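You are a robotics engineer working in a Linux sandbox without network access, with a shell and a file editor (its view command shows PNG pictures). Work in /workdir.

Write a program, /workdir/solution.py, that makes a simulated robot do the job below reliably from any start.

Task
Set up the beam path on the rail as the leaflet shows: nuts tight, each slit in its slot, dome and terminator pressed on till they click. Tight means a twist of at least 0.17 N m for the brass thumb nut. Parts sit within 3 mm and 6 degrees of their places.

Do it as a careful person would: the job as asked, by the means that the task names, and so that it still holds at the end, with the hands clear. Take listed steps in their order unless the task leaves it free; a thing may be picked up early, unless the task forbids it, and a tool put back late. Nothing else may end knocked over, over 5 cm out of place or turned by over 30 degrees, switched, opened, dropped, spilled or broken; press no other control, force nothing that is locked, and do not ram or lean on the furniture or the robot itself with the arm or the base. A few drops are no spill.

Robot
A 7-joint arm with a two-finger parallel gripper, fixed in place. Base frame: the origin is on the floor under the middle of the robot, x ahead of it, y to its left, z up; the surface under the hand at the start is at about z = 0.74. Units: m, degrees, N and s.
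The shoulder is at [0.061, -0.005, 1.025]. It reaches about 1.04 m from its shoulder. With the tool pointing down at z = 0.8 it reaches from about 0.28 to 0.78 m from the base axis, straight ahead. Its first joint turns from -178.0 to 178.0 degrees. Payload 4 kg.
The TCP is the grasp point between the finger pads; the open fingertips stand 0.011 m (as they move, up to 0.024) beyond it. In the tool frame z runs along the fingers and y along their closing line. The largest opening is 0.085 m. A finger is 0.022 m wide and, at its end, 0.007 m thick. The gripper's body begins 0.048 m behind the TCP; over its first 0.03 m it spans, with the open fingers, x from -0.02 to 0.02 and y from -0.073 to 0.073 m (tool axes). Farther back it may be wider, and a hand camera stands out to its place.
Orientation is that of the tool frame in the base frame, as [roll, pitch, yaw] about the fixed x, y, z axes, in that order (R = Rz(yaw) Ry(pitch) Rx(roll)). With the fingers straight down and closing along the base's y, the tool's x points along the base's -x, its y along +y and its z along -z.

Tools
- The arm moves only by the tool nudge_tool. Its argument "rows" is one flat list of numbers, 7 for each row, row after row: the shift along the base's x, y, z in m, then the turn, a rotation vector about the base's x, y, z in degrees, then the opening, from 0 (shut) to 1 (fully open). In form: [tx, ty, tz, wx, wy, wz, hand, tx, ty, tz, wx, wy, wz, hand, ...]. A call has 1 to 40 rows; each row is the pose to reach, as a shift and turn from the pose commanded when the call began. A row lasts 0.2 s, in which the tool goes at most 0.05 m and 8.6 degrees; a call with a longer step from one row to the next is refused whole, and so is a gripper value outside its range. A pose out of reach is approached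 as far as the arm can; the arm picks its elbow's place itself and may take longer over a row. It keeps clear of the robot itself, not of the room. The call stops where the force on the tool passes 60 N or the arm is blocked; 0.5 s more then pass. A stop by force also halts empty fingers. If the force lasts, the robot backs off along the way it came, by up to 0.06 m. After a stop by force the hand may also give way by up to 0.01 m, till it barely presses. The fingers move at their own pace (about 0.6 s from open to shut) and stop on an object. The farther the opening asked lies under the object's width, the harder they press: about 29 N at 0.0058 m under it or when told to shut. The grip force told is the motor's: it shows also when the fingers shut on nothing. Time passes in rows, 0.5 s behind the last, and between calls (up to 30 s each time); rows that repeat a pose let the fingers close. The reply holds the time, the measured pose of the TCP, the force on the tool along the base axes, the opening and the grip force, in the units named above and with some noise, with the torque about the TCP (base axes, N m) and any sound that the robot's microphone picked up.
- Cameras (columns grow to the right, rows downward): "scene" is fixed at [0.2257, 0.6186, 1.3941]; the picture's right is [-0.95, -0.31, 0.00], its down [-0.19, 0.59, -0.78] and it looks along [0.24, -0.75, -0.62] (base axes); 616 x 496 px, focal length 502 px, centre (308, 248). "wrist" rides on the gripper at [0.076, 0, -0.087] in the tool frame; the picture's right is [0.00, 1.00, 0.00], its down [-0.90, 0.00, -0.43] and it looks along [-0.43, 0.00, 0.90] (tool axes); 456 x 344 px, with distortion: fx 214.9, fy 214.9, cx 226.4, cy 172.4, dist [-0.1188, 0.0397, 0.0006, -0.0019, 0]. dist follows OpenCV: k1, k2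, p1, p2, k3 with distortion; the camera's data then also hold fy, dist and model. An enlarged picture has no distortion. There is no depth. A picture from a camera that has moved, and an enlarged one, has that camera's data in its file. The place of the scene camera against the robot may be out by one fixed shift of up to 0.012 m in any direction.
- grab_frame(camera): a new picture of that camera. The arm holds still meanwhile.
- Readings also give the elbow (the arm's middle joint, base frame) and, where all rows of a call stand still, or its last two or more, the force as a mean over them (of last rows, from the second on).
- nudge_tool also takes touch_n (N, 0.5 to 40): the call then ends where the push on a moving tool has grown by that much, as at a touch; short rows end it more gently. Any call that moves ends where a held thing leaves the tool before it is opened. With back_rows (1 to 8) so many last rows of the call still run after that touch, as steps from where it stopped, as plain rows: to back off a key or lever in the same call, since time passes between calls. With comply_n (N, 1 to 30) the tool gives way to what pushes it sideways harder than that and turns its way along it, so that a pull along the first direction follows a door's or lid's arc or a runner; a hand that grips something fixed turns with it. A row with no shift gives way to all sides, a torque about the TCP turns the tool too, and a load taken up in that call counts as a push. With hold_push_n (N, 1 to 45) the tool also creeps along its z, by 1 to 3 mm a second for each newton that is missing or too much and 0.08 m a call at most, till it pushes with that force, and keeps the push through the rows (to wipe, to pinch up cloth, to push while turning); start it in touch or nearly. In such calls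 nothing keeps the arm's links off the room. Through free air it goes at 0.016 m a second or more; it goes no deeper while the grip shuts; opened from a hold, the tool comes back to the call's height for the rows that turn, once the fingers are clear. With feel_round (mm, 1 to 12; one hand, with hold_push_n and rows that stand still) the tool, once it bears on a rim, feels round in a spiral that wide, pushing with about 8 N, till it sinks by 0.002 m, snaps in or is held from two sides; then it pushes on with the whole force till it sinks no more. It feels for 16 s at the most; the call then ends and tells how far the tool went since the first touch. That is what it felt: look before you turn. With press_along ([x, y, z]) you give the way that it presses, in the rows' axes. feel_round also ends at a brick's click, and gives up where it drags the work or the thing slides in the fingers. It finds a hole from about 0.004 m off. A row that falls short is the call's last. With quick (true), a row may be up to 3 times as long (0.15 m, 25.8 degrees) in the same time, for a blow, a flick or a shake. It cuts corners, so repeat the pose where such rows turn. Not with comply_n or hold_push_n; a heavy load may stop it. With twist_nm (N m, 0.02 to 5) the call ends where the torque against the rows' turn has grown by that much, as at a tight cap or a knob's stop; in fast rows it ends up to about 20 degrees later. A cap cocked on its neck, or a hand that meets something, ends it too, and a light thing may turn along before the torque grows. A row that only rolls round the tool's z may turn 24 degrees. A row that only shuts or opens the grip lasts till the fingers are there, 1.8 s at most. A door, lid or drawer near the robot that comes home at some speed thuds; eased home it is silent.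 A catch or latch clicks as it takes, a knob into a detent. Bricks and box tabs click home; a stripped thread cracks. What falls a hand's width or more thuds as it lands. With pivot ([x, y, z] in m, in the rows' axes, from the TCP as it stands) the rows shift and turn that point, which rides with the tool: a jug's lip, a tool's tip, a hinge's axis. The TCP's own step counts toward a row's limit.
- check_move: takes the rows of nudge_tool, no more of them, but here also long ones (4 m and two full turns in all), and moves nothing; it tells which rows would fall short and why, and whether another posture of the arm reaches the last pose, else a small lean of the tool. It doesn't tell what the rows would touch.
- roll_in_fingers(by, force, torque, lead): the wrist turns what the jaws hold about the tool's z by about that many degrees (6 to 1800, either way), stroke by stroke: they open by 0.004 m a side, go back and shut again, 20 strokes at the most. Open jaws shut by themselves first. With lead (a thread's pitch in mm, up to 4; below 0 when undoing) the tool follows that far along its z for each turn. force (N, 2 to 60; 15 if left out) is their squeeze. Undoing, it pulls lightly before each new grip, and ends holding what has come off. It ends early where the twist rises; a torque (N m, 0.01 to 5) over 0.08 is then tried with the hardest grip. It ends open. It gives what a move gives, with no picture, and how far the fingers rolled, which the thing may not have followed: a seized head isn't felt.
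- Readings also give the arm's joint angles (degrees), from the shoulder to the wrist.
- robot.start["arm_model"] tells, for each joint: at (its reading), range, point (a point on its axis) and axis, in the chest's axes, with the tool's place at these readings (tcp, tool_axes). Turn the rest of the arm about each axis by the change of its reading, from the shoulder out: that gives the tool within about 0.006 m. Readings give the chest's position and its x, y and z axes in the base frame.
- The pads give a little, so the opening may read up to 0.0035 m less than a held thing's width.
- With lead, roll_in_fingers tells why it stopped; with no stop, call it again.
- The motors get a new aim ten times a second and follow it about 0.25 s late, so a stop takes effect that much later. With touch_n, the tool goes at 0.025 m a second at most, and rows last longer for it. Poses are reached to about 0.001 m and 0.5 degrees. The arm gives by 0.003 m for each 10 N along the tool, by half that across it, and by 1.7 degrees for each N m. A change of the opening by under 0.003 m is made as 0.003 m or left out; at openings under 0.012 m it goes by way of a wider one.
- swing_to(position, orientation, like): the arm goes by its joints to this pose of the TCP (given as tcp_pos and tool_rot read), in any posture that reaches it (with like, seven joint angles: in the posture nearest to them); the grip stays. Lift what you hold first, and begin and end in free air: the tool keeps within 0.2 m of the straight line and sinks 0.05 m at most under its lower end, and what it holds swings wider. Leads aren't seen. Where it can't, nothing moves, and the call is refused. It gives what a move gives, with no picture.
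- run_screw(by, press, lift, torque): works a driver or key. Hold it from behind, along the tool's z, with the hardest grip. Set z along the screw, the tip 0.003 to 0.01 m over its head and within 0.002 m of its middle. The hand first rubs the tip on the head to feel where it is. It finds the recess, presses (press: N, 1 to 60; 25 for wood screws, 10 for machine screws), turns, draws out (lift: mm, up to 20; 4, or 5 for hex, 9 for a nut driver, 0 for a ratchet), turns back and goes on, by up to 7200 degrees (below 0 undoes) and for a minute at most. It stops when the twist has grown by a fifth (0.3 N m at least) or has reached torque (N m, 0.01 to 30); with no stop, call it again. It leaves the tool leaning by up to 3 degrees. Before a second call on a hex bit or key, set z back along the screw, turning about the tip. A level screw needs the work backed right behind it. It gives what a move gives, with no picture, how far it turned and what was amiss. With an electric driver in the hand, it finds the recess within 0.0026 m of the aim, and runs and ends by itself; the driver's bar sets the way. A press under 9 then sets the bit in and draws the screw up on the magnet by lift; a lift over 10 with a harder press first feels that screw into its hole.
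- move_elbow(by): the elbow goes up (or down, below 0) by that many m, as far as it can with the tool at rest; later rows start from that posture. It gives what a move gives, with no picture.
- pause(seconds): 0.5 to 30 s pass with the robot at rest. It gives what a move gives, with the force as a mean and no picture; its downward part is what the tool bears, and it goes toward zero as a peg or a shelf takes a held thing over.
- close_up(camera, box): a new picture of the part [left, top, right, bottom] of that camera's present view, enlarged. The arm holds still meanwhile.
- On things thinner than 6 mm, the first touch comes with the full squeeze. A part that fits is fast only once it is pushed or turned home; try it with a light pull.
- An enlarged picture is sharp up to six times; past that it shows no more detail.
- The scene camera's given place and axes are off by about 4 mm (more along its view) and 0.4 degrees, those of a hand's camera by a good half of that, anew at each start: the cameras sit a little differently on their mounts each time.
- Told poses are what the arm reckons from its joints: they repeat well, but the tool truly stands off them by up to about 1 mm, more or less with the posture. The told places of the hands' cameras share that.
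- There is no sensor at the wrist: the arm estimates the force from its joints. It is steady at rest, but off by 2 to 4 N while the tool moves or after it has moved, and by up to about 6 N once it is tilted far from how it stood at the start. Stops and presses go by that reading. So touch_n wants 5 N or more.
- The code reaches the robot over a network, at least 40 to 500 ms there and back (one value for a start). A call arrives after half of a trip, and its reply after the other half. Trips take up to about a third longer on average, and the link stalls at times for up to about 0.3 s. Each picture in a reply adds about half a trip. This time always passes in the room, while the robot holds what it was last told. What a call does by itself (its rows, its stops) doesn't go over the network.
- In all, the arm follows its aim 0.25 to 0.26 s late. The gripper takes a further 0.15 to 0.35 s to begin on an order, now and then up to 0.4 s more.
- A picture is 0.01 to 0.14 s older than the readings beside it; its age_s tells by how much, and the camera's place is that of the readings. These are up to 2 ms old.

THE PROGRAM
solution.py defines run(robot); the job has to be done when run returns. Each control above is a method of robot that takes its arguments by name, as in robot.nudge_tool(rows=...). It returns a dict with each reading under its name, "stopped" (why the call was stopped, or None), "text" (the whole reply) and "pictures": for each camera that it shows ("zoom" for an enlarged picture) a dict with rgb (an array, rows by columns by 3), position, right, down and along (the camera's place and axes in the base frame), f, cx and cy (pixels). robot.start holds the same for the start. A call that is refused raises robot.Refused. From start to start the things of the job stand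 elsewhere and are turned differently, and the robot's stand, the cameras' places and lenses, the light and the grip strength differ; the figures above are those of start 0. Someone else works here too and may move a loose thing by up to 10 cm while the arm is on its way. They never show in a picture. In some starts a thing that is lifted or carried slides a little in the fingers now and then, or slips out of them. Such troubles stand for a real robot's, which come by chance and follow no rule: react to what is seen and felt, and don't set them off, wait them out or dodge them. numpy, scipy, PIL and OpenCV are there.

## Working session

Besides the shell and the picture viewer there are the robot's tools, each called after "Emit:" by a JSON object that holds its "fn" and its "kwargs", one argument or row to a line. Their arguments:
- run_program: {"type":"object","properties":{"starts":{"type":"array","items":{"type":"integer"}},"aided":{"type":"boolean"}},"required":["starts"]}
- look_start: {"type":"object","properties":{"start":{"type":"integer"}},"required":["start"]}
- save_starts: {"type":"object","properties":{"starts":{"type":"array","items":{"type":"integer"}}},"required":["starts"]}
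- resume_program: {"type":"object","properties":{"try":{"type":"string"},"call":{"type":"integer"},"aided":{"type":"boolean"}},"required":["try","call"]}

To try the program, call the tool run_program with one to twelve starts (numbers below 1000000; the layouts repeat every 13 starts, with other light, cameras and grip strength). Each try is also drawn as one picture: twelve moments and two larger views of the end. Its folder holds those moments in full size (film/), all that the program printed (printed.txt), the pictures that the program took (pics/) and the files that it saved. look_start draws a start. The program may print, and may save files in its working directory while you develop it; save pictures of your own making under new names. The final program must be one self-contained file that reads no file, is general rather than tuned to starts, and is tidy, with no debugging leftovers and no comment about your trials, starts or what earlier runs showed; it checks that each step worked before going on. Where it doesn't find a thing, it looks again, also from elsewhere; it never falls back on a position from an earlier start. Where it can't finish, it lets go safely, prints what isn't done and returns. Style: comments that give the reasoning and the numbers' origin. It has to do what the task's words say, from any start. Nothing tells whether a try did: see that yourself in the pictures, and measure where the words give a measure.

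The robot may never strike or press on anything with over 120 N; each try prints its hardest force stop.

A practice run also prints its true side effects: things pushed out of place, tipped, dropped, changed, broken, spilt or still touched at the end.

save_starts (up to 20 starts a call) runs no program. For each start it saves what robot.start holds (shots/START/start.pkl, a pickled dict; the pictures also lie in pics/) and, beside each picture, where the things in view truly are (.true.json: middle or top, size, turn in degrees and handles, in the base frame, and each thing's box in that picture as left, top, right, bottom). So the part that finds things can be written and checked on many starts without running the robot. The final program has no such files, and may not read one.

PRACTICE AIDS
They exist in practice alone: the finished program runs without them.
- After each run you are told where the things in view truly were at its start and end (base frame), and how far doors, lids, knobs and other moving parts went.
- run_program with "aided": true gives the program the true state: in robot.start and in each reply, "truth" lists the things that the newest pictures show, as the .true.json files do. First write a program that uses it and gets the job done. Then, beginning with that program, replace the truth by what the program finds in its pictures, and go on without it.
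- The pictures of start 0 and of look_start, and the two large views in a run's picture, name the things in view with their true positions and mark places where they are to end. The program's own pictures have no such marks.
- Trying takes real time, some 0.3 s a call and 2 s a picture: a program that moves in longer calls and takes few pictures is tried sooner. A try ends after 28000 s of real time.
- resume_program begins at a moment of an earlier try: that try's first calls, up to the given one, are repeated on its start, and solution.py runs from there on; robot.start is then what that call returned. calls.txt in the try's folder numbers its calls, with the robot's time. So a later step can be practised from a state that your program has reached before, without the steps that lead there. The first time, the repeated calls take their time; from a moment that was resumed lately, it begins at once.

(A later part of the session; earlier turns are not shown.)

View /workdir/pics/m.png

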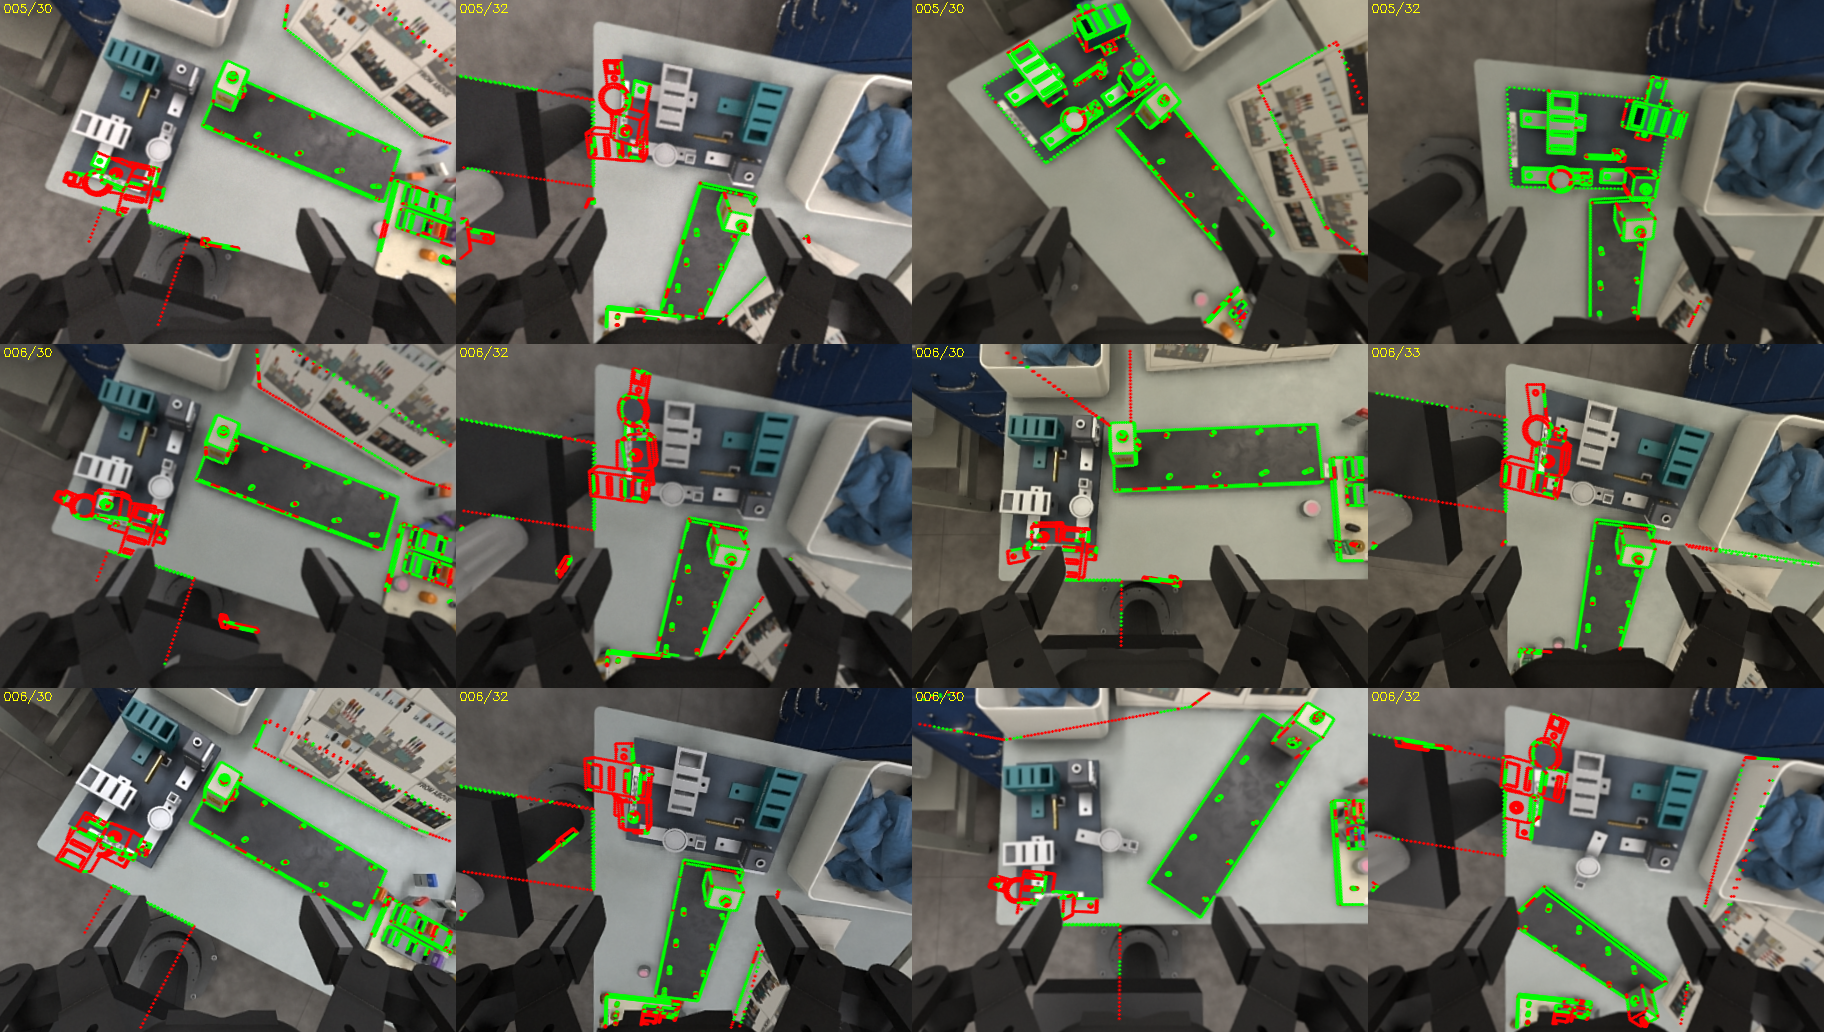

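```bash
cd /workdir && ls -la . dev dev/src runs && wc -l dev/src/*.py && cat dev/src/a_geom.py
```

```text
.:
total 40
drwxr-xr-x  7 agent agent 4096 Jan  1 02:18 .
drwxr-xr-x 22 root  root  4096 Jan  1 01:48 ..
drwxr-xr-x  3 agent agent 4096 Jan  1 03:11 dev
-rw-r--r--  1 agent agent 1261 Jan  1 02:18 lib.py
drwxr-xr-x  2 agent agent 4096 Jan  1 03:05 pics
drwxr-xr-x 21 agent agent 4096 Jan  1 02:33 runs
drwxr-xr-x 28 agent agent 4096 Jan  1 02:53 shots
-rw-r--r--  1 agent agent 6379 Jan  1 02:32 solution.py
drwxr-xr-x  3 agent agent 4096 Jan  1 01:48 start0

dev:
total 200
drwxr-xr-x 3 agent agent  4096 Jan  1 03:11 .
drwxr-xr-x 7 agent agent  4096 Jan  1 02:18 ..
-rw-r--r-- 1 agent agent   756 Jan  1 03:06 dims2.pkl
-rw-r--r-- 1 agent agent  2947 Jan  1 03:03 found0.pkl
-rw-r--r-- 1 agent agent  2947 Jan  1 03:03 found1.pkl
-rw-r--r-- 1 agent agent  2947 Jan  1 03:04 found10.pkl
-rw-r--r-- 1 agent agent  2947 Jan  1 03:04 found11.pkl
-rw-r--r-- 1 agent agent  2947 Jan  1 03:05 found12.pkl
-rw-r--r-- 1 agent agent  2947 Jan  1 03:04 found2.pkl
-rw-r--r-- 1 agent agent  2947 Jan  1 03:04 found3.pkl
-rw-r--r-- 1 agent agent  2947 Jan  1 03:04 found4.pkl
-rw-r--r-- 1 agent agent  2947 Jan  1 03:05 found5.pkl
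-rw-r--r-- 1 agent agent  2947 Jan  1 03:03 found6.pkl
-rw-r--r-- 1 agent agent  2947 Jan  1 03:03 found7.pkl
-rw-r--r-- 1 agent agent  2947 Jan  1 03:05 found8.pkl
-rw-r--r-- 1 agent agent  2947 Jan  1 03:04 found9.pkl
-rw-r--r-- 1 agent agent   881 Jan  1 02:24 lay.py
-rw-r--r-- 1 agent agent  2074 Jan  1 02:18 mini.py
-rw-r--r-- 1 agent agent   622 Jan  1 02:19 mont.py
-rw-r--r-- 1 agent agent 11498 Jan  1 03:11 pm.py
drwxr-xr-x 2 agent agent  4096 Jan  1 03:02 src
-rw-r--r-- 1 agent agent  2276 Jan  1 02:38 t1.pkl
-rw-r--r-- 1 agent agent  1247 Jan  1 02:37 t1.py
-rw-r--r-- 1 agent agent  1456 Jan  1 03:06 t10.py
-rw-r--r-- 1 agent agent   399 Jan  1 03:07 t11.py
-rw-r--r-- 1 agent agent  1064 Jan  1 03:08 t12.py
-rw-r--r-- 1 agent agent  2544 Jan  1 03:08 t13.py
-rw-r--r-- 1 agent agent  1244 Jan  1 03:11 t14.py
-rw-r--r-- 1 agent agent  2266 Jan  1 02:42 t1b.pkl
-rw-r--r-- 1 agent agent  1185 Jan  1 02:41 t1b.py
-rw-r--r-- 1 agent agent  2092 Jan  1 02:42 t1c.pkl
-rw-r--r-- 1 agent agent  1648 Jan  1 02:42 t1c.py
-rw-r--r-- 1 agent agent  2293 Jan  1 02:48 t2.pkl
-rw-r--r-- 1 agent agent  1208 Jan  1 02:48 t2.py
-rw-r--r-- 1 agent agent  1250 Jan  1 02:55 t3.py
-rw-r--r-- 1 agent agent  5660 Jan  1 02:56 t4.pkl
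-rw-r--r-- 1 agent agent   996 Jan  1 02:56 t4.py
-rw-r--r-- 1 agent agent  5660 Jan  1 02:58 t4b.pkl
-rw-r--r-- 1 agent agent   682 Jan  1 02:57 t5.py
-rw-r--r-- 1 agent agent  1801 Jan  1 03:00 t6.py
-rw-r--r-- 1 agent agent   626 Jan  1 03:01 t7.py
-rw-r--r-- 1 agent agent   690 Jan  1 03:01 t8.py
-rw-r--r-- 1 agent agent  1902 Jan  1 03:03 t9.py
-rw-r--r-- 1 agent agent  2149 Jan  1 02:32 x_close.py
-rw-r--r-- 1 agent agent  3349 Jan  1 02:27 x_collect.py

dev/src:
total 60
drwxr-xr-x 2 agent agent  4096 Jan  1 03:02 .
drwxr-xr-x 3 agent agent  4096 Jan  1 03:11 ..
-rw-r--r-- 1 agent agent  9884 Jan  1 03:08 a_geom.py
-rw-r--r-- 1 agent agent  7990 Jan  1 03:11 b_models.py
-rw-r--r-- 1 agent agent 13968 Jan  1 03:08 c_view.py
-rw-r--r-- 1 agent agent 13951 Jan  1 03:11 d_find.py

runs:
total 84
drwxr-xr-x 21 agent agent 4096 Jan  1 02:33 .
drwxr-xr-x  7 agent agent 4096 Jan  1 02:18 ..
drwxr-xr-x  4 agent agent 4096 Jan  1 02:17 002_start0
drwxr-xr-x  4 agent agent 4096 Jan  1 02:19 003_start0
drwxr-xr-x  4 agent agent 4096 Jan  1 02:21 004_start0
drwxr-xr-x  4 agent agent 4096 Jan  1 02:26 005_start0
drwxr-xr-x  4 agent agent 4096 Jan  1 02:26 005_start1
drwxr-xr-x  4 agent agent 4096 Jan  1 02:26 005_start7
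drwxr-xr-x  4 agent agent 4096 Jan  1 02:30 006_start10
drwxr-xr-x  4 agent agent 4096 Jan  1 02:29 006_start11
drwxr-xr-x  4 agent agent 4096 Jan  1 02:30 006_start12
drwxr-xr-x  4 agent agent 4096 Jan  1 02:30 006_start2
drwxr-xr-x  4 agent agent 4096 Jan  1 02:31 006_start3
drwxr-xr-x  4 agent agent 4096 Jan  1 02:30 006_start4
drwxr-xr-x  4 agent agent 4096 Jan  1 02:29 006_start5
drwxr-xr-x  4 agent agent 4096 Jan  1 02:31 006_start6
drwxr-xr-x  4 agent agent 4096 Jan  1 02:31 006_start8
drwxr-xr-x  4 agent agent 4096 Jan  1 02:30 006_start9
drwxr-xr-x  4 agent agent 4096 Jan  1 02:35 007_start0
drwxr-xr-x  4 agent agent 4096 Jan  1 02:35 007_start6
drwxr-xr-x  4 agent agent 4096 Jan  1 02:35 007_start9
  237 dev/src/a_geom.py
  128 dev/src/b_models.py
  264 dev/src/c_view.py
  264 dev/src/d_find.py
  893 total
import functools
import itertools
import math

import cv2
import numpy as np
from scipy import ndimage
from scipy.spatial import ConvexHull
from scipy.spatial.transform import Rotation

MM = 0.001
UP = np.array([0.0, 0.0, 1.0])


# ------------------------------------------------------------------ poses (4 x 4, metres)

def unit(v):
    return v / (np.linalg.norm(v, axis=-1, keepdims=True) + 1e-12)


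def turn(axis, degrees):
    return Rotation.from_rotvec(np.radians(degrees) * unit(np.asarray(axis, float))).as_matrix()


def pose(position=(0, 0, 0), rotation=None):
    T = np.eye(4)
    T[:3, 3] = position
    if rotation is not None:
        T[:3, :3] = rotation
    return T


def flat_pose(x, y, z, yaw=0.0):
    return pose((x, y, z), turn(UP, yaw))


def inverse(T):
    return pose(-T[:3, :3].T @ T[:3, 3], T[:3, :3].T)


def apply(T, points):
    return np.asarray(points) @ T[:3, :3].T + T[:3, 3]


def shifted(T, by):
    return pose(T[:3, 3] + by, T[:3, :3])


def from_twist(t):
    return pose(t[:3], Rotation.from_rotvec(t[3:]).as_matrix())


def to_twist(T):
    return np.r_[T[:3, 3], Rotation.from_matrix(T[:3, :3]).as_rotvec()]


def angle_between(a, b):
    return np.degrees(np.arccos(np.clip(np.sum(unit(a) * unit(b), -1), -1, 1)))


def rotation_between(a, b):
    """The shortest rotation that takes direction a to direction b."""
    axis = np.cross(a, b)
    if np.linalg.norm(axis) < 1e-9:
        axis = np.cross(a, [0.6, 0.8, 0.01])
    return turn(axis, angle_between(a, b))


def heading(v):
    return np.degrees(np.arctan2(v[..., 1], v[..., 0]))


def wrapped(degrees):
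    return (degrees + 180.0) % 360.0 - 180.0


# ------------------------------------------------------------------ solid models (drawn in mm)

def block(x0, x1, y0, y1, z0, z1, radius=0.0):
    """Corners of a box whose edges may be rounded."""
    points = []
    for sign in itertools.product((-1, 1), repeat=3):
        corner = np.where(np.array(sign) < 0, (x0, y0, z0), (x1, y1, z1)) - radius * np.array(sign)
        ways = list(itertools.product((0, 1), repeat=3))[1:] if radius else [(1, 1, 1)]
        points += [corner + radius * unit(np.multiply(way, sign) * 1.0) for way in ways]
    return np.array(points)


def circle(radius, z, x=0.0, y=0.0, sides=24):
    a = np.arange(sides) * 2 * np.pi / sides
    return np.c_[x + radius * np.cos(a), y + radius * np.sin(a), np.full(sides, float(z))]


def turned(profile, x=0.0, y=0.0, sides=24):
    """Corners of an upright lathe-turned solid; profile lists (radius, height)."""
    return np.vstack([circle(r, z, x, y, sides) for r, z in profile])


def oblong(x, y, half_x, half_y, z):
    return np.array([[x + i * half_x, y + j * half_y, z] for i, j in ((-1, -1), (1, -1), (1, 1), (-1, 1))])


def mouth(rim, throat):
    """Lines of a chamfered opening in a top face: its rim, and the throat under the chamfer."""
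    return [(rim, UP, 0.0), (throat, None, rim[0, 2] - throat[0, 2])]


class Shape:
    """A rigid thing made of convex solids (colour, corners) with lines and patches drawn on them.

    It keeps what the fits need: face planes for hiding, samples along all edges with the
    normals of the two faces that meet there, and coloured samples of the surface.
    A line is (corners, normal of its face or None for a chamfer's throat, depth under the surface);
    a patch is (colour, corners, normal of its face); a hollow is the corners of a slot or bore.
    """

    def __init__(self, solids, lines=(), spacing=1.5, patches=(), hollows=(), round_about_z=False):
        self.round = round_about_z
        self.spacing = spacing * MM
        self.hollows = [np.unique(ConvexHull(np.multiply(c, MM)).equations.round(7), axis=0) for c in hollows]
        hulls, edges, skin = [], [], []
        for colour, corners in solids:
            corners = np.asarray(corners, float) * MM
            hull = ConvexHull(corners)
            hulls.append(np.unique(hull.equations.round(7), axis=0))
            for face, others in enumerate(hull.neighbors):
                for k, other in enumerate(others):
                    n1, n2 = hull.equations[face, :3], hull.equations[other, :3]
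                    if other > face and n1 @ n2 < 0.9999:
                        a, b = corners[np.delete(hull.simplices[face], k)]
                        edges.append((a, b, n1, n2, n1 @ n2 < 0.85, 0.0))
            skin += [(p, n, colour) for p, n in self._surface(corners, hull)]
        for corners, normal, depth in list(lines) + [(c, n, 0.0) for _, c, n in patches]:
            corners = np.asarray(corners, float) * MM
            for a, b in zip(corners, np.roll(corners, -1, 0)):
                n = unit(unit(np.cross(UP, b - a)) + UP) if normal is None else np.asarray(normal, float)
                edges.append((a, b, n, n, True, depth * MM))
        rows = []
        for a, b, n1, n2, crease, depth in edges:
            length = np.linalg.norm(b - a)
            count = max(1, round(length / self.spacing))
            for s in (np.arange(count) + 0.5) / count:
                rows.append(np.r_[a + s * (b - a), (b - a) / length, n1, n2, crease, depth, length / count / MM])
        rows = np.array(rows)
        self.points, self.tangents, self.n1, self.n2 = (rows[:, i:i + 3] for i in (0, 3, 6, 9))
        self.crease, self.depth, self.length = rows[:, 12] > 0, rows[:, 13], rows[:, 14]
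        self.planes = np.vstack(hulls)
        self.first_plane = np.cumsum([0] + [len(h) for h in hulls[:-1]])
        self.corners = np.vstack([np.asarray(c, float) for _, c in solids]) * MM
        self.solids = [(colour, np.asarray(c, float) * MM) for colour, c in solids]
        self.centre = (self.corners.min(0) + self.corners.max(0)) / 2
        self.radius = np.linalg.norm(self.corners - self.centre, axis=1).max()
        points, normals = np.array([s[0] for s in skin]), np.array([s[1] for s in skin])
        outer = self.distance(points + 0.3 * MM * normals) > 0
        self.skin, self.skin_normals = points[outer], normals[outer]
        self.skin_colours = np.array([s[2] for s in skin], object)[outer]
        for colour, corners, normal in patches:
            slab = ConvexHull(np.vstack([np.add(corners, np.multiply(normal, d)) for d in (-0.5, 0.5)]) * MM).equations
            self.skin_colours[(self.skin @ slab[:, :3].T + slab[:, 3]).max(1) < 0] = colour

    def _surface(self, corners, hull):
        """Evenly spread (point, normal) pairs on a hull, from a low-discrepancy sequence."""
        a, b, c = (corners[hull.simplices[:, i]] for i in range(3))
        area = np.cumsum(np.linalg.norm(np.cross(b - a, c - a), axis=1) / 2)
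        count = int(np.clip(area[-1] / (2 * self.spacing) ** 2, 8, 400))
        k = np.arange(count) + 0.5
        face = np.searchsorted(area, k / count * area[-1])
        u, v = np.sqrt(k * 0.7548777 % 1)[:, None], (k * 0.5698403 % 1)[:, None]
        return zip(a[face] * (1 - u) + b[face] * u * (1 - v) + c[face] * u * v, hull.equations[face, :3])

    def distance(self, points):
        """Signed distance to the nearest face plane: exact over faces, a little short at corners."""
        return np.maximum.reduceat(points @ self.planes[:, :3].T + self.planes[:, 3], self.first_plane, 1).min(1)

    def depth_in(self, points):
        """How deep points lie in the material (below 0: outside), with the hollows taken out."""
        depth = -self.distance(points)
        inside = depth > 0
        for planes in self.hollows if inside.any() else ():
            depth[inside] = np.minimum(depth[inside], (points[inside] @ planes[:, :3].T + planes[:, 3]).max(1))
        return depth

    def hides(self, points, eye, slack=0.2 * MM):
        """Which sight lines from the points to the eye (both in this frame) pass through a solid."""
        ray = eye - points
        to_centre = self.centre - points
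        along = np.clip(np.sum(to_centre * ray, 1) / np.sum(ray * ray, 1), 0, 1)
        near = np.linalg.norm(to_centre - along[:, None] * ray, axis=1) < self.radius - min(slack, 0)
        hidden = np.zeros(len(points), bool)
        if near.any():
            outside = points[near] @ self.planes[:, :3].T + self.planes[:, 3] + slack
            rate = ray[near] @ self.planes[:, :3].T
            t = -outside / np.where(np.abs(rate) < 1e-12, 1e-12, rate)
            enter = np.maximum.reduceat(np.where(rate <= -1e-12, t, 0), self.first_plane, 1)
            leave = np.minimum.reduceat(np.where(rate > -1e-12, t, 1), self.first_plane, 1)
            hidden[near] = (np.maximum(enter, 0) < np.minimum(leave, 1)).any(1)
        return hidden

    def visible_edges(self, eye):
        """Indices of the edge samples that show from the eye, and which of them lie on an outline."""
        ray = unit(eye - self.points)
        f1, f2 = np.sum(ray * self.n1, 1), np.sum(ray * self.n2, 1)
        outline = f1 * f2 < 0
        index = np.flatnonzero(outline | (self.crease & (np.minimum(f1, f2) > 0.12)))
        index = index[~self.hides(self.points[index] + self.depth[index, None] * UP, eye)]
        return index, outline[index]


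class Thing:
    """A shape at a pose."""

    def __init__(self, name, shape, T):
        self.name, self.shape, self.T = name, shape, T

    @property
    def centre(self):
        return apply(self.T, self.shape.centre)

    def at(self, T):
        return Thing(self.name, self.shape, T)

    def local(self, points):
        return (np.asarray(points) - self.T[:3, 3]) @ self.T[:3, :3]

    def distance(self, points):
        return self.shape.distance(self.local(points))

    def hides(self, points, eye, slack=0.2 * MM):
        return self.shape.hides(self.local(points), self.local(eye), slack)


def hidden_by(things, points, eye, slack=-0.3 * MM):
    hidden = np.zeros(len(points), bool)
    for thing in things:
        hidden |= thing.hides(points, eye, slack)
    return hidden
```

```bash
cd /workdir && cat dev/src/b_models.py
```

```text
# ------------------------------------------------------------------ the hand

def fingertip(opening):
    """How far (mm) the tips stand beyond the TCP: they swing on 57.5 mm links, 11 mm when open."""
    return 11.0 + math.sqrt(57.5 ** 2 - (opening / 2 - 5.5) ** 2) - 44.0


@functools.cache
def hand_shape(opening):
    """The gripper, its camera and the wrist in the tool frame, at an opening in whole mm."""
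    h, tip = opening / 2, fingertip(opening)
    links = [  # half width, outline (y, z): pad, its backing, knuckle, inner link, outer link
        (11.0, [(h, tip), (h + 7, tip), (h + 7, tip - 38), (h, tip - 38)]),
        (9.0, [(h + 7, tip - 9), (h + 14, tip - 12), (h + 14, tip - 40), (h + 7, tip - 40)]),
        (13.5, [(h + 1, tip - 37), (h + 14, tip - 34), (h + 31, tip - 45), (h + 30, tip - 56), (h + 2, tip - 49)]),
        (19.5, [(h + 2, tip - 42), (h + 9, tip - 38), (h + 14, tip - 46), (19, -80), (8, -76)]),
        (19.5, [(h + 19, tip - 50), (h + 27, tip - 45), (h + 32, tip - 51), (60 + h / 4, -86), (56, -96), (28, -88)])]
    solids = [[(x, side * y, z) for x in (-half, half) for y, z in outline]
              for side in (1, -1) for half, outline in links]
    solids += [turned([(36, -62), (44, -80), (44, -140)], sides=12) * [0.88, 1, 1],     # body
               block(62, 96, -15, 15, -125, -91), block(-58, -36, -22, 22, -135, -83),  # camera, plug
               block(30, 75, -47, 47, -185, -146), turned([(41, -140), (48, -350)], sides=12)]
    return Shape([("dark", corners) for corners in solids], spacing=12)


def hand_at(tool, opening):
    return Thing("hand", hand_shape(int(round(opening))), tool)


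# ------------------------------------------------------------------ the job's parts
# All sizes are in mm, measured by fitting these models to close pictures from several sides.
# On the rail and its carriers x runs from the tube to the detector, and y from the studs to the pins.

TABLE = 0.740
STUD_Y, PIN_Y, FOOT = -58.4, 31.1, 8.0
STATIONS = {"silver": -103.1, "stage": -5.8, "teal": 91.6, "detector": 181.6}
SLOTS = (-33.6, -8.5, 15.0, 38.7)           # of the silver holder; the teal one is its mirror image
SOCKET_Y, LAMP_X, RAIL_HEIGHT = 48.1, -192.8, 19.5
WINDOWS = {"orange": 14.0, "red": 0.6, "yellow": 8.0, "blue": 1.0, "green": 6.0, "white": 12.0, "purple": 10.0}


def slit_shape(colour):
    """A steel plate with a dark window, under a coloured cap. The orange cassettes are thicker."""
    plate, cap = (7.95, 8.0) if colour == "orange" else (2.0, 4.5)
    half = WINDOWS[colour] / 2
    window = [[(side * plate, y, 16 + z) for y, z in ((-10, -half), (10, -half), (10, half), (-10, half))] for side in (1, -1)]
    return Shape([(colour, block(-cap, cap, -15, 15, 32.1, 46, 1.3)), ("grey", block(-plate, plate, -14.8, 14.8, 0.2, 32.1))],
                 patches=[("dark" if half > 1 else "grey", w, (side, 0, 0)) for w, side in zip(window, (1, -1))])


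def carrier_shape(colour, solids, lines, hollows, foot_end=40.0):
    holes = [(circle(3.7, FOOT, 0, y, 12), UP, 0.0) for y in (STUD_Y, PIN_Y)]
    return Shape([(colour, block(-13, 13, -70, foot_end, 0, FOOT))] + solids, holes + lines, 3.0, hollows=hollows)


def holder_shape(colour, mirror):
    lines, hollows = [], []
    for k, x in enumerate(np.multiply(SLOTS, mirror)):
        half = 3.7 if k else 9.8
        lines += mouth(oblong(x, 0, half, 16.9, 48), oblong(x, 0, half - 1.2, 15.7, 46.8))
        hollows.append(block(x - half, x + half, -16.9, 16.9, FOOT, 52))
    return carrier_shape(colour, [(colour, block(-48, 48, -22, 22, FOOT, 48))], lines, hollows)


def stage_shape():
    solids = [("bright", turned([(23.7, 19.5), (23.7, 29)], sides=32)), ("bright", turned([(9, FOOT), (9, 19.5)], sides=8)),
              ("bright", block(-8.8, 8.8, SOCKET_Y - 8.8, SOCKET_Y + 8.8, FOOT, 27))]
    lines = (mouth(circle(20.1, 29, sides=32), circle(18.6, 27.5, sides=32))
             + mouth(oblong(0, SOCKET_Y, 6.9, 6.9, 27), oblong(0, SOCKET_Y, 5.9, 5.9, 26)))
    hollows = [turned([(20.1, 22), (20.1, 33)]), block(-6.9, 6.9, SOCKET_Y - 6.9, SOCKET_Y + 6.9, FOOT, 31)]
    return carrier_shape("bright", solids, lines, hollows, foot_end=57.5)


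def detector_shape():
    solids = [("grey", block(-20.5, 20, -23, 23, FOOT, 62, 3)), ("grey", block(20, 25.8, -20, 20, 16, 58)),
              ("grey", turned([(7.9, 62), (7.9, 70)]))]
    return carrier_shape("bright", solids, mouth(circle(5.4, 70), circle(4.4, 69)), [turned([(5.4, 60), (5.4, 74)])])


def rail_shape():
    """Its origin lies in the top face, under the beam."""
    solids = [("dark", block(-217.5, 217.5, -80, 44.5, -16, 0)), ("cream", block(-216.2, -169.8, -30, 30, -4, 70, 5)),
              ("brass", turned([(11, 0), (11, 3), (7, 8)], sides=12)[:, ::-1] + [-170, 0, 35]),
              ("dark", turned([(8.4, 70), (8.4, 76.5), (7, 78)], LAMP_X, 0, 16)),
              ("grey", turned([(4, 78), (4, 83), (1.5, 86)], LAMP_X, 0, 12))]
    for x in STATIONS.values():
        solids += [("grey", turned([(2.7, 0), (2.7, 16), (2, 16.6)], x, STUD_Y, 12)),
                   ("grey", turned([(2.9, 0), (2.9, 7.7), (1.5, 10.2)], x, PIN_Y, 12))]
    return Shape(solids, spacing=4.0)


def tray_shape():
    """The cream tray: two racks, four pegs for the nuts and a ring for the terminator."""
    solids = [("cream", block(-109.8, 109.8, -99.4, 99.4, 0, 8)), ("grey", turned([(8, 8), (8, 15.8)], -30.3, -55.2, 16))]
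    solids += [("grey", turned([(2.3, 8), (2.3, 16.7)], -76.2, y, 10)) for y in (-74.3, -24.6, 25.1, 74.8)]
    lines, hollows = [(circle(4.8, 15.8, -30.3, -55.2, 12), UP, 0.0)], [turned([(4.8, 8), (4.8, 20)], -30.3, -55.2, 12)]
    for x in (26.6, 82.6):
        solids.append(("grey", block(x - 20.9, x + 20.9, -76, 76, 8, 24.5)))
        for y, half in ((59.7, 2.6), (19.9, 8.7), (-19.9, 2.6), (-59.7, 2.6)):
            lines.append((oblong(x, y, 15.7, half, 24.5), UP, 0.0))
            hollows.append(block(x - 15.7, x + 15.7, y - half, y + half, 10, 28))
    return Shape(solids, lines, 3.0, hollows=hollows)


SHAPES = {colour: slit_shape(colour) for colour in WINDOWS}
SHAPES.update(
    silver=holder_shape("bright", 1), teal=holder_shape("teal", -1), stage=stage_shape(), detector=detector_shape(),
    rail=rail_shape(), tray=tray_shape(),
    screen=Shape([("dark", block(-5, 5, -5, 5, 0, 50, 0.8)), ("brass", block(-1.4, 1.4, -62, -5, 33, 49))], spacing=2.0),
    nut=Shape([("brass", turned([(12.4, 5.1), (12.4, 15)], sides=32)), ("brass", turned([(7.3, 0), (7.3, 5.1)]))],
              patches=[("bore", circle(4.2, 15, sides=12), UP), ("bore", circle(4.2, 0, sides=12), -UP)],
              hollows=[turned([(3.5, -3), (3.5, 18)], sides=12)], round_about_z=True),
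    powder=Shape([("grey", turned([(17.5, 0), (17.5, 14)], sides=36))], patches=[("pink", circle(11.6, 14), UP)],
                 round_about_z=True),
    dome=Shape([("amber", turned([(12.4, 0), (12.4, 15.3), (11, 20.9), (6.3, 23.6), (0.5, 24.4)], sides=32))],
               [(circle(9, 0), -UP, 0.0)], hollows=[turned([(9, -3), (9, 20)])], round_about_z=True),
    terminator=Shape([("dark", turned([(7, 6.7), (7.6, 7.3), (7.6, 24), (5.8, 25.8)])),
                      ("brass", turned([(3.2, 0), (3.9, 0.7), (3.9, 6.7)], sides=16))], spacing=1.2, round_about_z=True))

# Things to keep clear of. The cart stands in the bench's notch and the basket at its far end; both
# are drawn in the frame of the cream tray, which is fixed to the bench.
SHAPES.update(
    leaflet=Shape([("white", [(x + d, y, z) for d in (0, 2) for y in (-210.6, 210.6) for x, z in ((0, 0), (148, 265))])], spacing=8),
    mat=Shape([("dark", block(-148.8, 148.8, -90.3, 90.3, 0, 8))], spacing=8),
    cart=Shape([("grey", turned([(14, -30), (14, 160)], 150, -91, 12)), ("grey", block(150, 600, -560, -91, -30, 125))], spacing=8),
    basket=Shape([("white", block(257, 553, 587, 819, 0, 95))], spacing=8))
BENCH = np.array([(-135, -410), (112, -410), (112, -65), (615, -65), (615, 825), (-135, 825)]) * MM
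```

```bash
cd /workdir && cat dev/src/c_view.py
```

```text
# ------------------------------------------------------------------ pictures and edge fitting

class Mount:
    """How a camera truly sits against its told pose (in its own frame), and how it sees the table."""

    def __init__(self, metres, degrees):
        self.error, self.table_colour = np.eye(4), np.full(3, 165.0)
        self.spread = np.r_[[metres] * 3, [np.radians(degrees)] * 3]


class View:
    """One picture as a pinhole image, with the things that ride in front of the lens.

    Pictures from one station share one shift: the error of the arm's told pose there.
    """

    def __init__(self, picture, mount, hand=(), shift=None):
        self.mount, self.hand, self.shift = mount, list(hand), np.zeros(3) if shift is None else shift
        self.told = pose(picture["position"], np.c_[picture["right"], picture["down"], picture["along"]])
        # The told centre counts from the picture's corner; OpenCV counts from the first pixel's middle.
        self.f, self.c = float(picture["f"]), np.array([picture["cx"], picture["cy"]]) - 0.5
        self.rgb = np.ascontiguousarray(picture["rgb"])
        self.size = np.array(self.rgb.shape[1::-1])
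        self.dist = picture.get("dist")
        if self.dist is not None:
            K = np.array([[self.f, 0, self.c[0]], [0, picture.get("fy", self.f), self.c[1]], [0, 0, 1]])
            self.rgb = cv2.undistort(self.rgb, K, np.asarray(self.dist, float))
        self._gradient, self._colours = None, {}

    @property
    def T(self):
        return shifted(self.told @ self.mount.error, self.shift)

    @property
    def eye(self):
        return self.T[:3, 3]

    def project(self, points):
        T = self.T
        q = (np.asarray(points) - T[:3, 3]) @ T[:3, :3]
        return q[..., :2] / np.maximum(q[..., 2:], 1e-3) * self.f + self.c

    def rays(self, pixels):
        xy = (np.asarray(pixels, float) - self.c) / self.f
        return unit(np.concatenate([xy, np.ones(xy.shape[:-1] + (1,))], -1)) @ self.T[:3, :3].T

    def on_level(self, pixels, z):
        rays = self.rays(pixels)
        return self.eye + rays * (z - self.eye[2]) / np.minimum(rays[..., 2:], -1e-3)

    def inside(self, pixels, border=2):
        return np.all((pixels >= border) & (pixels <= self.size - 1 - border), -1)

    def pixel_size(self, point):
        return abs((point - self.eye) @ self.T[:3, 2]) / self.f

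    def may_show(self, thing):
        middle, corner = self.rays([self.size / 2, (0, 0)])
        to_thing = thing.centre - self.eye
        half_width = np.degrees(np.arcsin(min(1.0, thing.shape.radius / np.linalg.norm(to_thing))))
        return half_width >= 90 or angle_between(middle, to_thing) < half_width + 1.2 * angle_between(middle, corner)

    def shows(self, point, border=0.0):
        point = np.asarray(point)
        return bool(self.inside(self.project(point), border / self.pixel_size(point))
                    and not hidden_by(self.hand, point[None], self.eye)[0])

    @property
    def gradient(self):
        if self._gradient is None:
            smooth = cv2.GaussianBlur(self.rgb.astype(np.float32), (0, 0), 0.8)
            self._gradient = [cv2.Sobel(smooth, cv2.CV_32F, *d, scale=0.125) for d in ((1, 0), (0, 1))]
        return self._gradient

    def edge_strength(self, pixels, normals):
        """Colour change across a line at these pixels, less the change along it (levels a pixel)."""
        gx, gy = (sample(g, pixels) for g in self.gradient)
        nx, ny = normals[..., :1], normals[..., 1:]
        across, along = gx * nx + gy * ny, gy * nx - gx * ny
        return np.sqrt(np.maximum(np.mean(across * across - along * along, -1), 0))

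    def covered_by(self, things, margin=0):
        """Mask of the pixels that these things cover, widened by a margin in pixels."""
        mask = np.zeros(self.rgb.shape[:2], np.uint8)
        for thing in things:
            for _, corners in thing.shape.solids:
                corners = apply(thing.T, corners)
                if ((corners - self.eye) @ self.T[:3, 2]).min() > 0.005:
                    cv2.fillConvexPoly(mask, cv2.convexHull(np.round(self.project(corners)).astype(np.int32)), 1)
        return cv2.dilate(mask, np.ones((2 * margin + 1,) * 2, np.uint8)) > 0

    def colour(self, name):
        """How well each pixel fits a named colour, 0 to 1; "clear" marks what the hand doesn't cover."""
        if not self._colours:
            # Balancing on the table (a faintly green grey) takes out the light's and camera's cast.
            gain = np.float32([0.60, 0.62, 0.61] / self.mount.table_colour)
            self._colours["rgb"] = cv2.GaussianBlur(self.rgb.astype(np.float32), (0, 0), 0.9) * gain
            self._colours["hsv"] = cv2.cvtColor(self._colours["rgb"], cv2.COLOR_RGB2HSV)
            self._colours["clear"] = np.float32(~self.covered_by(self.hand, 2))
        if name not in self._colours:
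            fits = colour_fit(name, self._colours["rgb"], self._colours["hsv"])
            self._colours[name] = np.float32(fits * self._colours["clear"])
        return self._colours[name]


# Hue (degrees) and saturation ranges, read off balanced pictures of the parts. The dome is "amber".
HUES = {"pink": (331, 351, 0.19, 0.48), "red": (354, 371, 0.42, 1.1), "orange": (13, 25, 0.45, 1.1),
        "amber": (25, 35, 0.48, 1.1), "brass": (35, 44.5, 0.34, 0.84), "yellow": (42.5, 50, 0.64, 1.1),
        "green": (108, 148, 0.3, 1.1), "teal": (165, 200, 0.3, 1.1), "blue": (212, 234, 0.42, 1.1),
        "purple": (252, 282, 0.25, 1.1), "cream": (36, 62, 0.085, 0.26)}


def within(values, low, high, soft):
    return np.clip(np.minimum(values - low, high - values) / soft + 0.5, 0, 1)


def colour_fit(name, rgb, hsv):
    hue, saturation, value = np.moveaxis(hsv, -1, 0)
    if name == "dark":                      # the table's value is 0.62
        return within(value, -1, 0.27, 0.12) * within(saturation * value, -1, 0.06, 0.04)
    if name == "grey":
        return within(saturation * value, -1, 0.15, 0.06)
    if name == "white":                     # ivory: warmer than the table, paler than the tray
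        red, green, blue = np.moveaxis(cv2.GaussianBlur(rgb, (0, 0), 1.2) + 1e-3, -1, 0)
        return within(red / green, 0.988, 1.07, 0.016) * within(blue / green, 0.92, 0.995, 0.025) * within(value, 0.48, 9, 0.36)
    if name == "bright":                    # bare metal, which may mirror anything pale
        return within(saturation * value, -1, 0.15, 0.06) * within(value, 0.36, 9, 0.2)
    if name == "bore":
        return within(value, -1, 0.36, 0.2)
    low, high, pale, strong = HUES[name]
    fits = within(wrapped(hue - (low + high) / 2), (low - high) / 2, (high - low) / 2, 2.5)
    fits = fits * within(saturation, pale, strong, min(pale / 2, 0.1)) * within(value, 0.1, 9, 0.08)
    if name == "brass":                     # where it glares, red clips and the hue turns to lemon
        fits = np.maximum(fits, within(hue, 42, 72, 3) * within(saturation, 0.25, 0.64, 0.08) * within(value, 0.72, 9, 0.1))
    return fits


def sample(image, pixels):
    """Bilinear samples of an image at pixel positions of any array shape."""
    flat = np.asarray(pixels, np.float32).reshape(-1, 2)
    rows = -(-len(flat) // 256)
    padded = np.zeros((max(rows, 1) * 256, 2), np.float32)
    padded[:len(flat)] = flat
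    values = cv2.remap(image, padded.reshape(-1, 256, 2), None, cv2.INTER_LINEAR, borderMode=cv2.BORDER_REPLICATE)
    return values.reshape((-1,) + image.shape[2:])[:len(flat)].reshape(np.shape(pixels)[:-1] + image.shape[2:])


def saturate(strength):
    """0 to 1: an edge of 3 levels a pixel stands clear of the cameras' grain (about 1)."""
    return strength ** 2 / (strength ** 2 + 9.0)


class Trace:
    """The edges of a thing that one view shows, and where the picture has them."""

    def __init__(self, thing, view, others=(), most=500):
        self.thing, self.view, shape = thing, view, thing.shape
        self.index = np.zeros(0, int)
        if not view.may_show(thing):
            return
        index, _ = shape.visible_edges(thing.local(view.eye))
        points = apply(thing.T, shape.points[index])
        seen = view.inside(view.project(points), 4)
        index, points = index[seen], points[seen]
        stride = max(1, len(index) // most)
        index, points = index[::stride], points[::stride]
        hidden = hidden_by(others, points, view.eye, 0.4 * MM) | hidden_by(view.hand, points, view.eye)
        self.index = index[~hidden]
        self.stride = stride

    def place(self):
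        shape, T = self.thing.shape, self.thing.T
        self.points = apply(T, shape.points[self.index])
        self.pixels = self.view.project(self.points)
        step = self.view.project(self.points + 1e-4 * shape.tangents[self.index] @ T[:3, :3].T) - self.pixels
        self.scale = self.view.pixel_size(self.points.mean(0))
        self.normals = unit(step[:, ::-1] * [1, -1])
        # An edge counts by the length (mm) that it has in the picture, so one seen end-on hardly counts.
        self.length = shape.length[self.index] * self.stride * np.linalg.norm(step, axis=1) * self.scale / 1e-4

    def measure(self, reach):
        """Offsets (pixels) to the likeliest edge within reach (m) of each sample, and their weights."""
        self.place()
        reach = max(reach / self.scale, 1.3)
        steps = np.arange(-math.ceil(2 * reach) - 1, math.ceil(2 * reach) + 2.0)
        line = self.pixels[:, None] + steps[:, None] * self.normals[:, None]
        g = self.view.edge_strength(line, self.normals[:, None]) * self.view.inside(line, 1)
        left, mid, right = g[:, :-2], g[:, 1:-1], g[:, 2:]
        peak = (mid > left) & (mid >= right)
        offset = steps[1:-1] + np.clip(0.5 * (left - right) / np.minimum(left - 2 * mid + right, -1e-6), -0.5, 0.5)
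        nearness = np.exp(-0.5 * (offset / reach) ** 2)
        best = np.argmax(peak * saturate(mid) * (mid + 1) ** 0.3 * nearness, 1)
        rows = np.arange(len(best))
        self.offset = offset[rows, best]
        self.found = (peak * saturate(mid) * nearness)[rows, best]
        self.reach = reach


def traces_of(thing, views, others=(), most=500):
    others = [o for o in others if o is not thing]
    return [t for t in (Trace(thing, view, others, most) for view in views) if len(t.index) >= 6]


def edge_support(thing, views, others=(), reach=0.35 * MM):
    """The share of the thing's expected edges that the pictures do show, and their length in mm."""
    found = total = 0.0
    for trace in traces_of(thing, views, others):
        trace.measure(reach)
        found, total = found + trace.found @ trace.length, total + trace.length.sum()
    return found / max(total, 1e-9), total


def spread(shift_mm, turn_degrees):
    """Standard deviations of a pose along and about its own x, y and z."""
    return np.r_[np.broadcast_to(shift_mm, 3) * MM, np.radians(np.broadcast_to(turn_degrees, 3))]


def fit(things, views, reaches, spreads, others=(), priors=None, mounts=(), most=500):
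    """Move things (and camera mounts) till their edges lie on the pictures' edges.

    Robust Gauss-Newton, two steps for each search reach (mm). Each pose is held to its prior by
    its spread. The arm's told pose errs by some tenths of a millimetre with the posture, so while
    a mount is fitted, every station that pictures were taken from may shift by that much as well.
    """
    priors = priors or [thing.T.copy() for thing in things]
    stations = list({id(view.shift): view.shift for view in views}.values()) if mounts else []
    first_mount, first_station = 6 * len(things), 6 * (len(things) + len(mounts))
    size = first_station + 3 * len(stations)
    stiffness = np.concatenate(list(spreads) + [m.spread for m in mounts] + [[0.4 * MM] * 3] * len(stations)) ** -2.0
    for reach in reaches:
        traces = [(k, trace) for k, thing in enumerate(things)
                  for trace in traces_of(thing, views, list(others) + list(things), most)]
        for _ in range(2):
            away = [to_twist(inverse(prior) @ thing.T) for prior, thing in zip(priors, things)]
            away = np.concatenate(away + [to_twist(m.error) for m in mounts] + stations)
            H, b = np.diag(stiffness), -stiffness * away
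            for k, trace in traces:
                trace.measure(reach * MM)
                view, T = trace.view, trace.view.T
                q = (trace.points - T[:3, 3]) @ T[:3, :3]
                n = trace.normals
                in_camera = np.c_[n, -np.sum(n * q[:, :2], 1) / q[:, 2]] * (view.f / q[:, 2:])
                in_base = in_camera @ T[:3, :3].T
                in_thing = in_base @ things[k].T[:3, :3]
                J = np.zeros((len(q), size))
                J[:, 6 * k:6 * k + 6] = np.c_[in_thing, np.cross(things[k].shape.points[trace.index], in_thing)]
                if view.mount in mounts:
                    i = first_mount + 6 * list(mounts).index(view.mount)
                    J[:, i:i + 6] = -np.c_[in_camera, np.cross(q, in_camera)]
                    i = first_station + 3 * [id(s) for s in stations].index(id(view.shift))
                    J[:, i:i + 3] = -in_base
                # Errors along an edge go together: 4 mm count as one reading, a picture as 15 at most.
                weight = trace.found * trace.length / 4.0
                weight = weight / (1 + weight.sum() / 15.0) / (0.6 * trace.reach) ** 2
                H += J.T @ (J * weight[:, None])
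                b += J.T @ (weight * trace.offset)
            step = np.linalg.solve(H, b)
            for k, thing in enumerate(things):
                thing.T = thing.T @ from_twist(step[6 * k:6 * k + 6])
            for k, mount in enumerate(mounts):
                mount.error = mount.error @ from_twist(step[first_mount + 6 * k:first_mount + 6 * k + 6])
            for k, shift in enumerate(stations):
                shift += step[first_station + 3 * k:first_station + 3 * k + 3]
```

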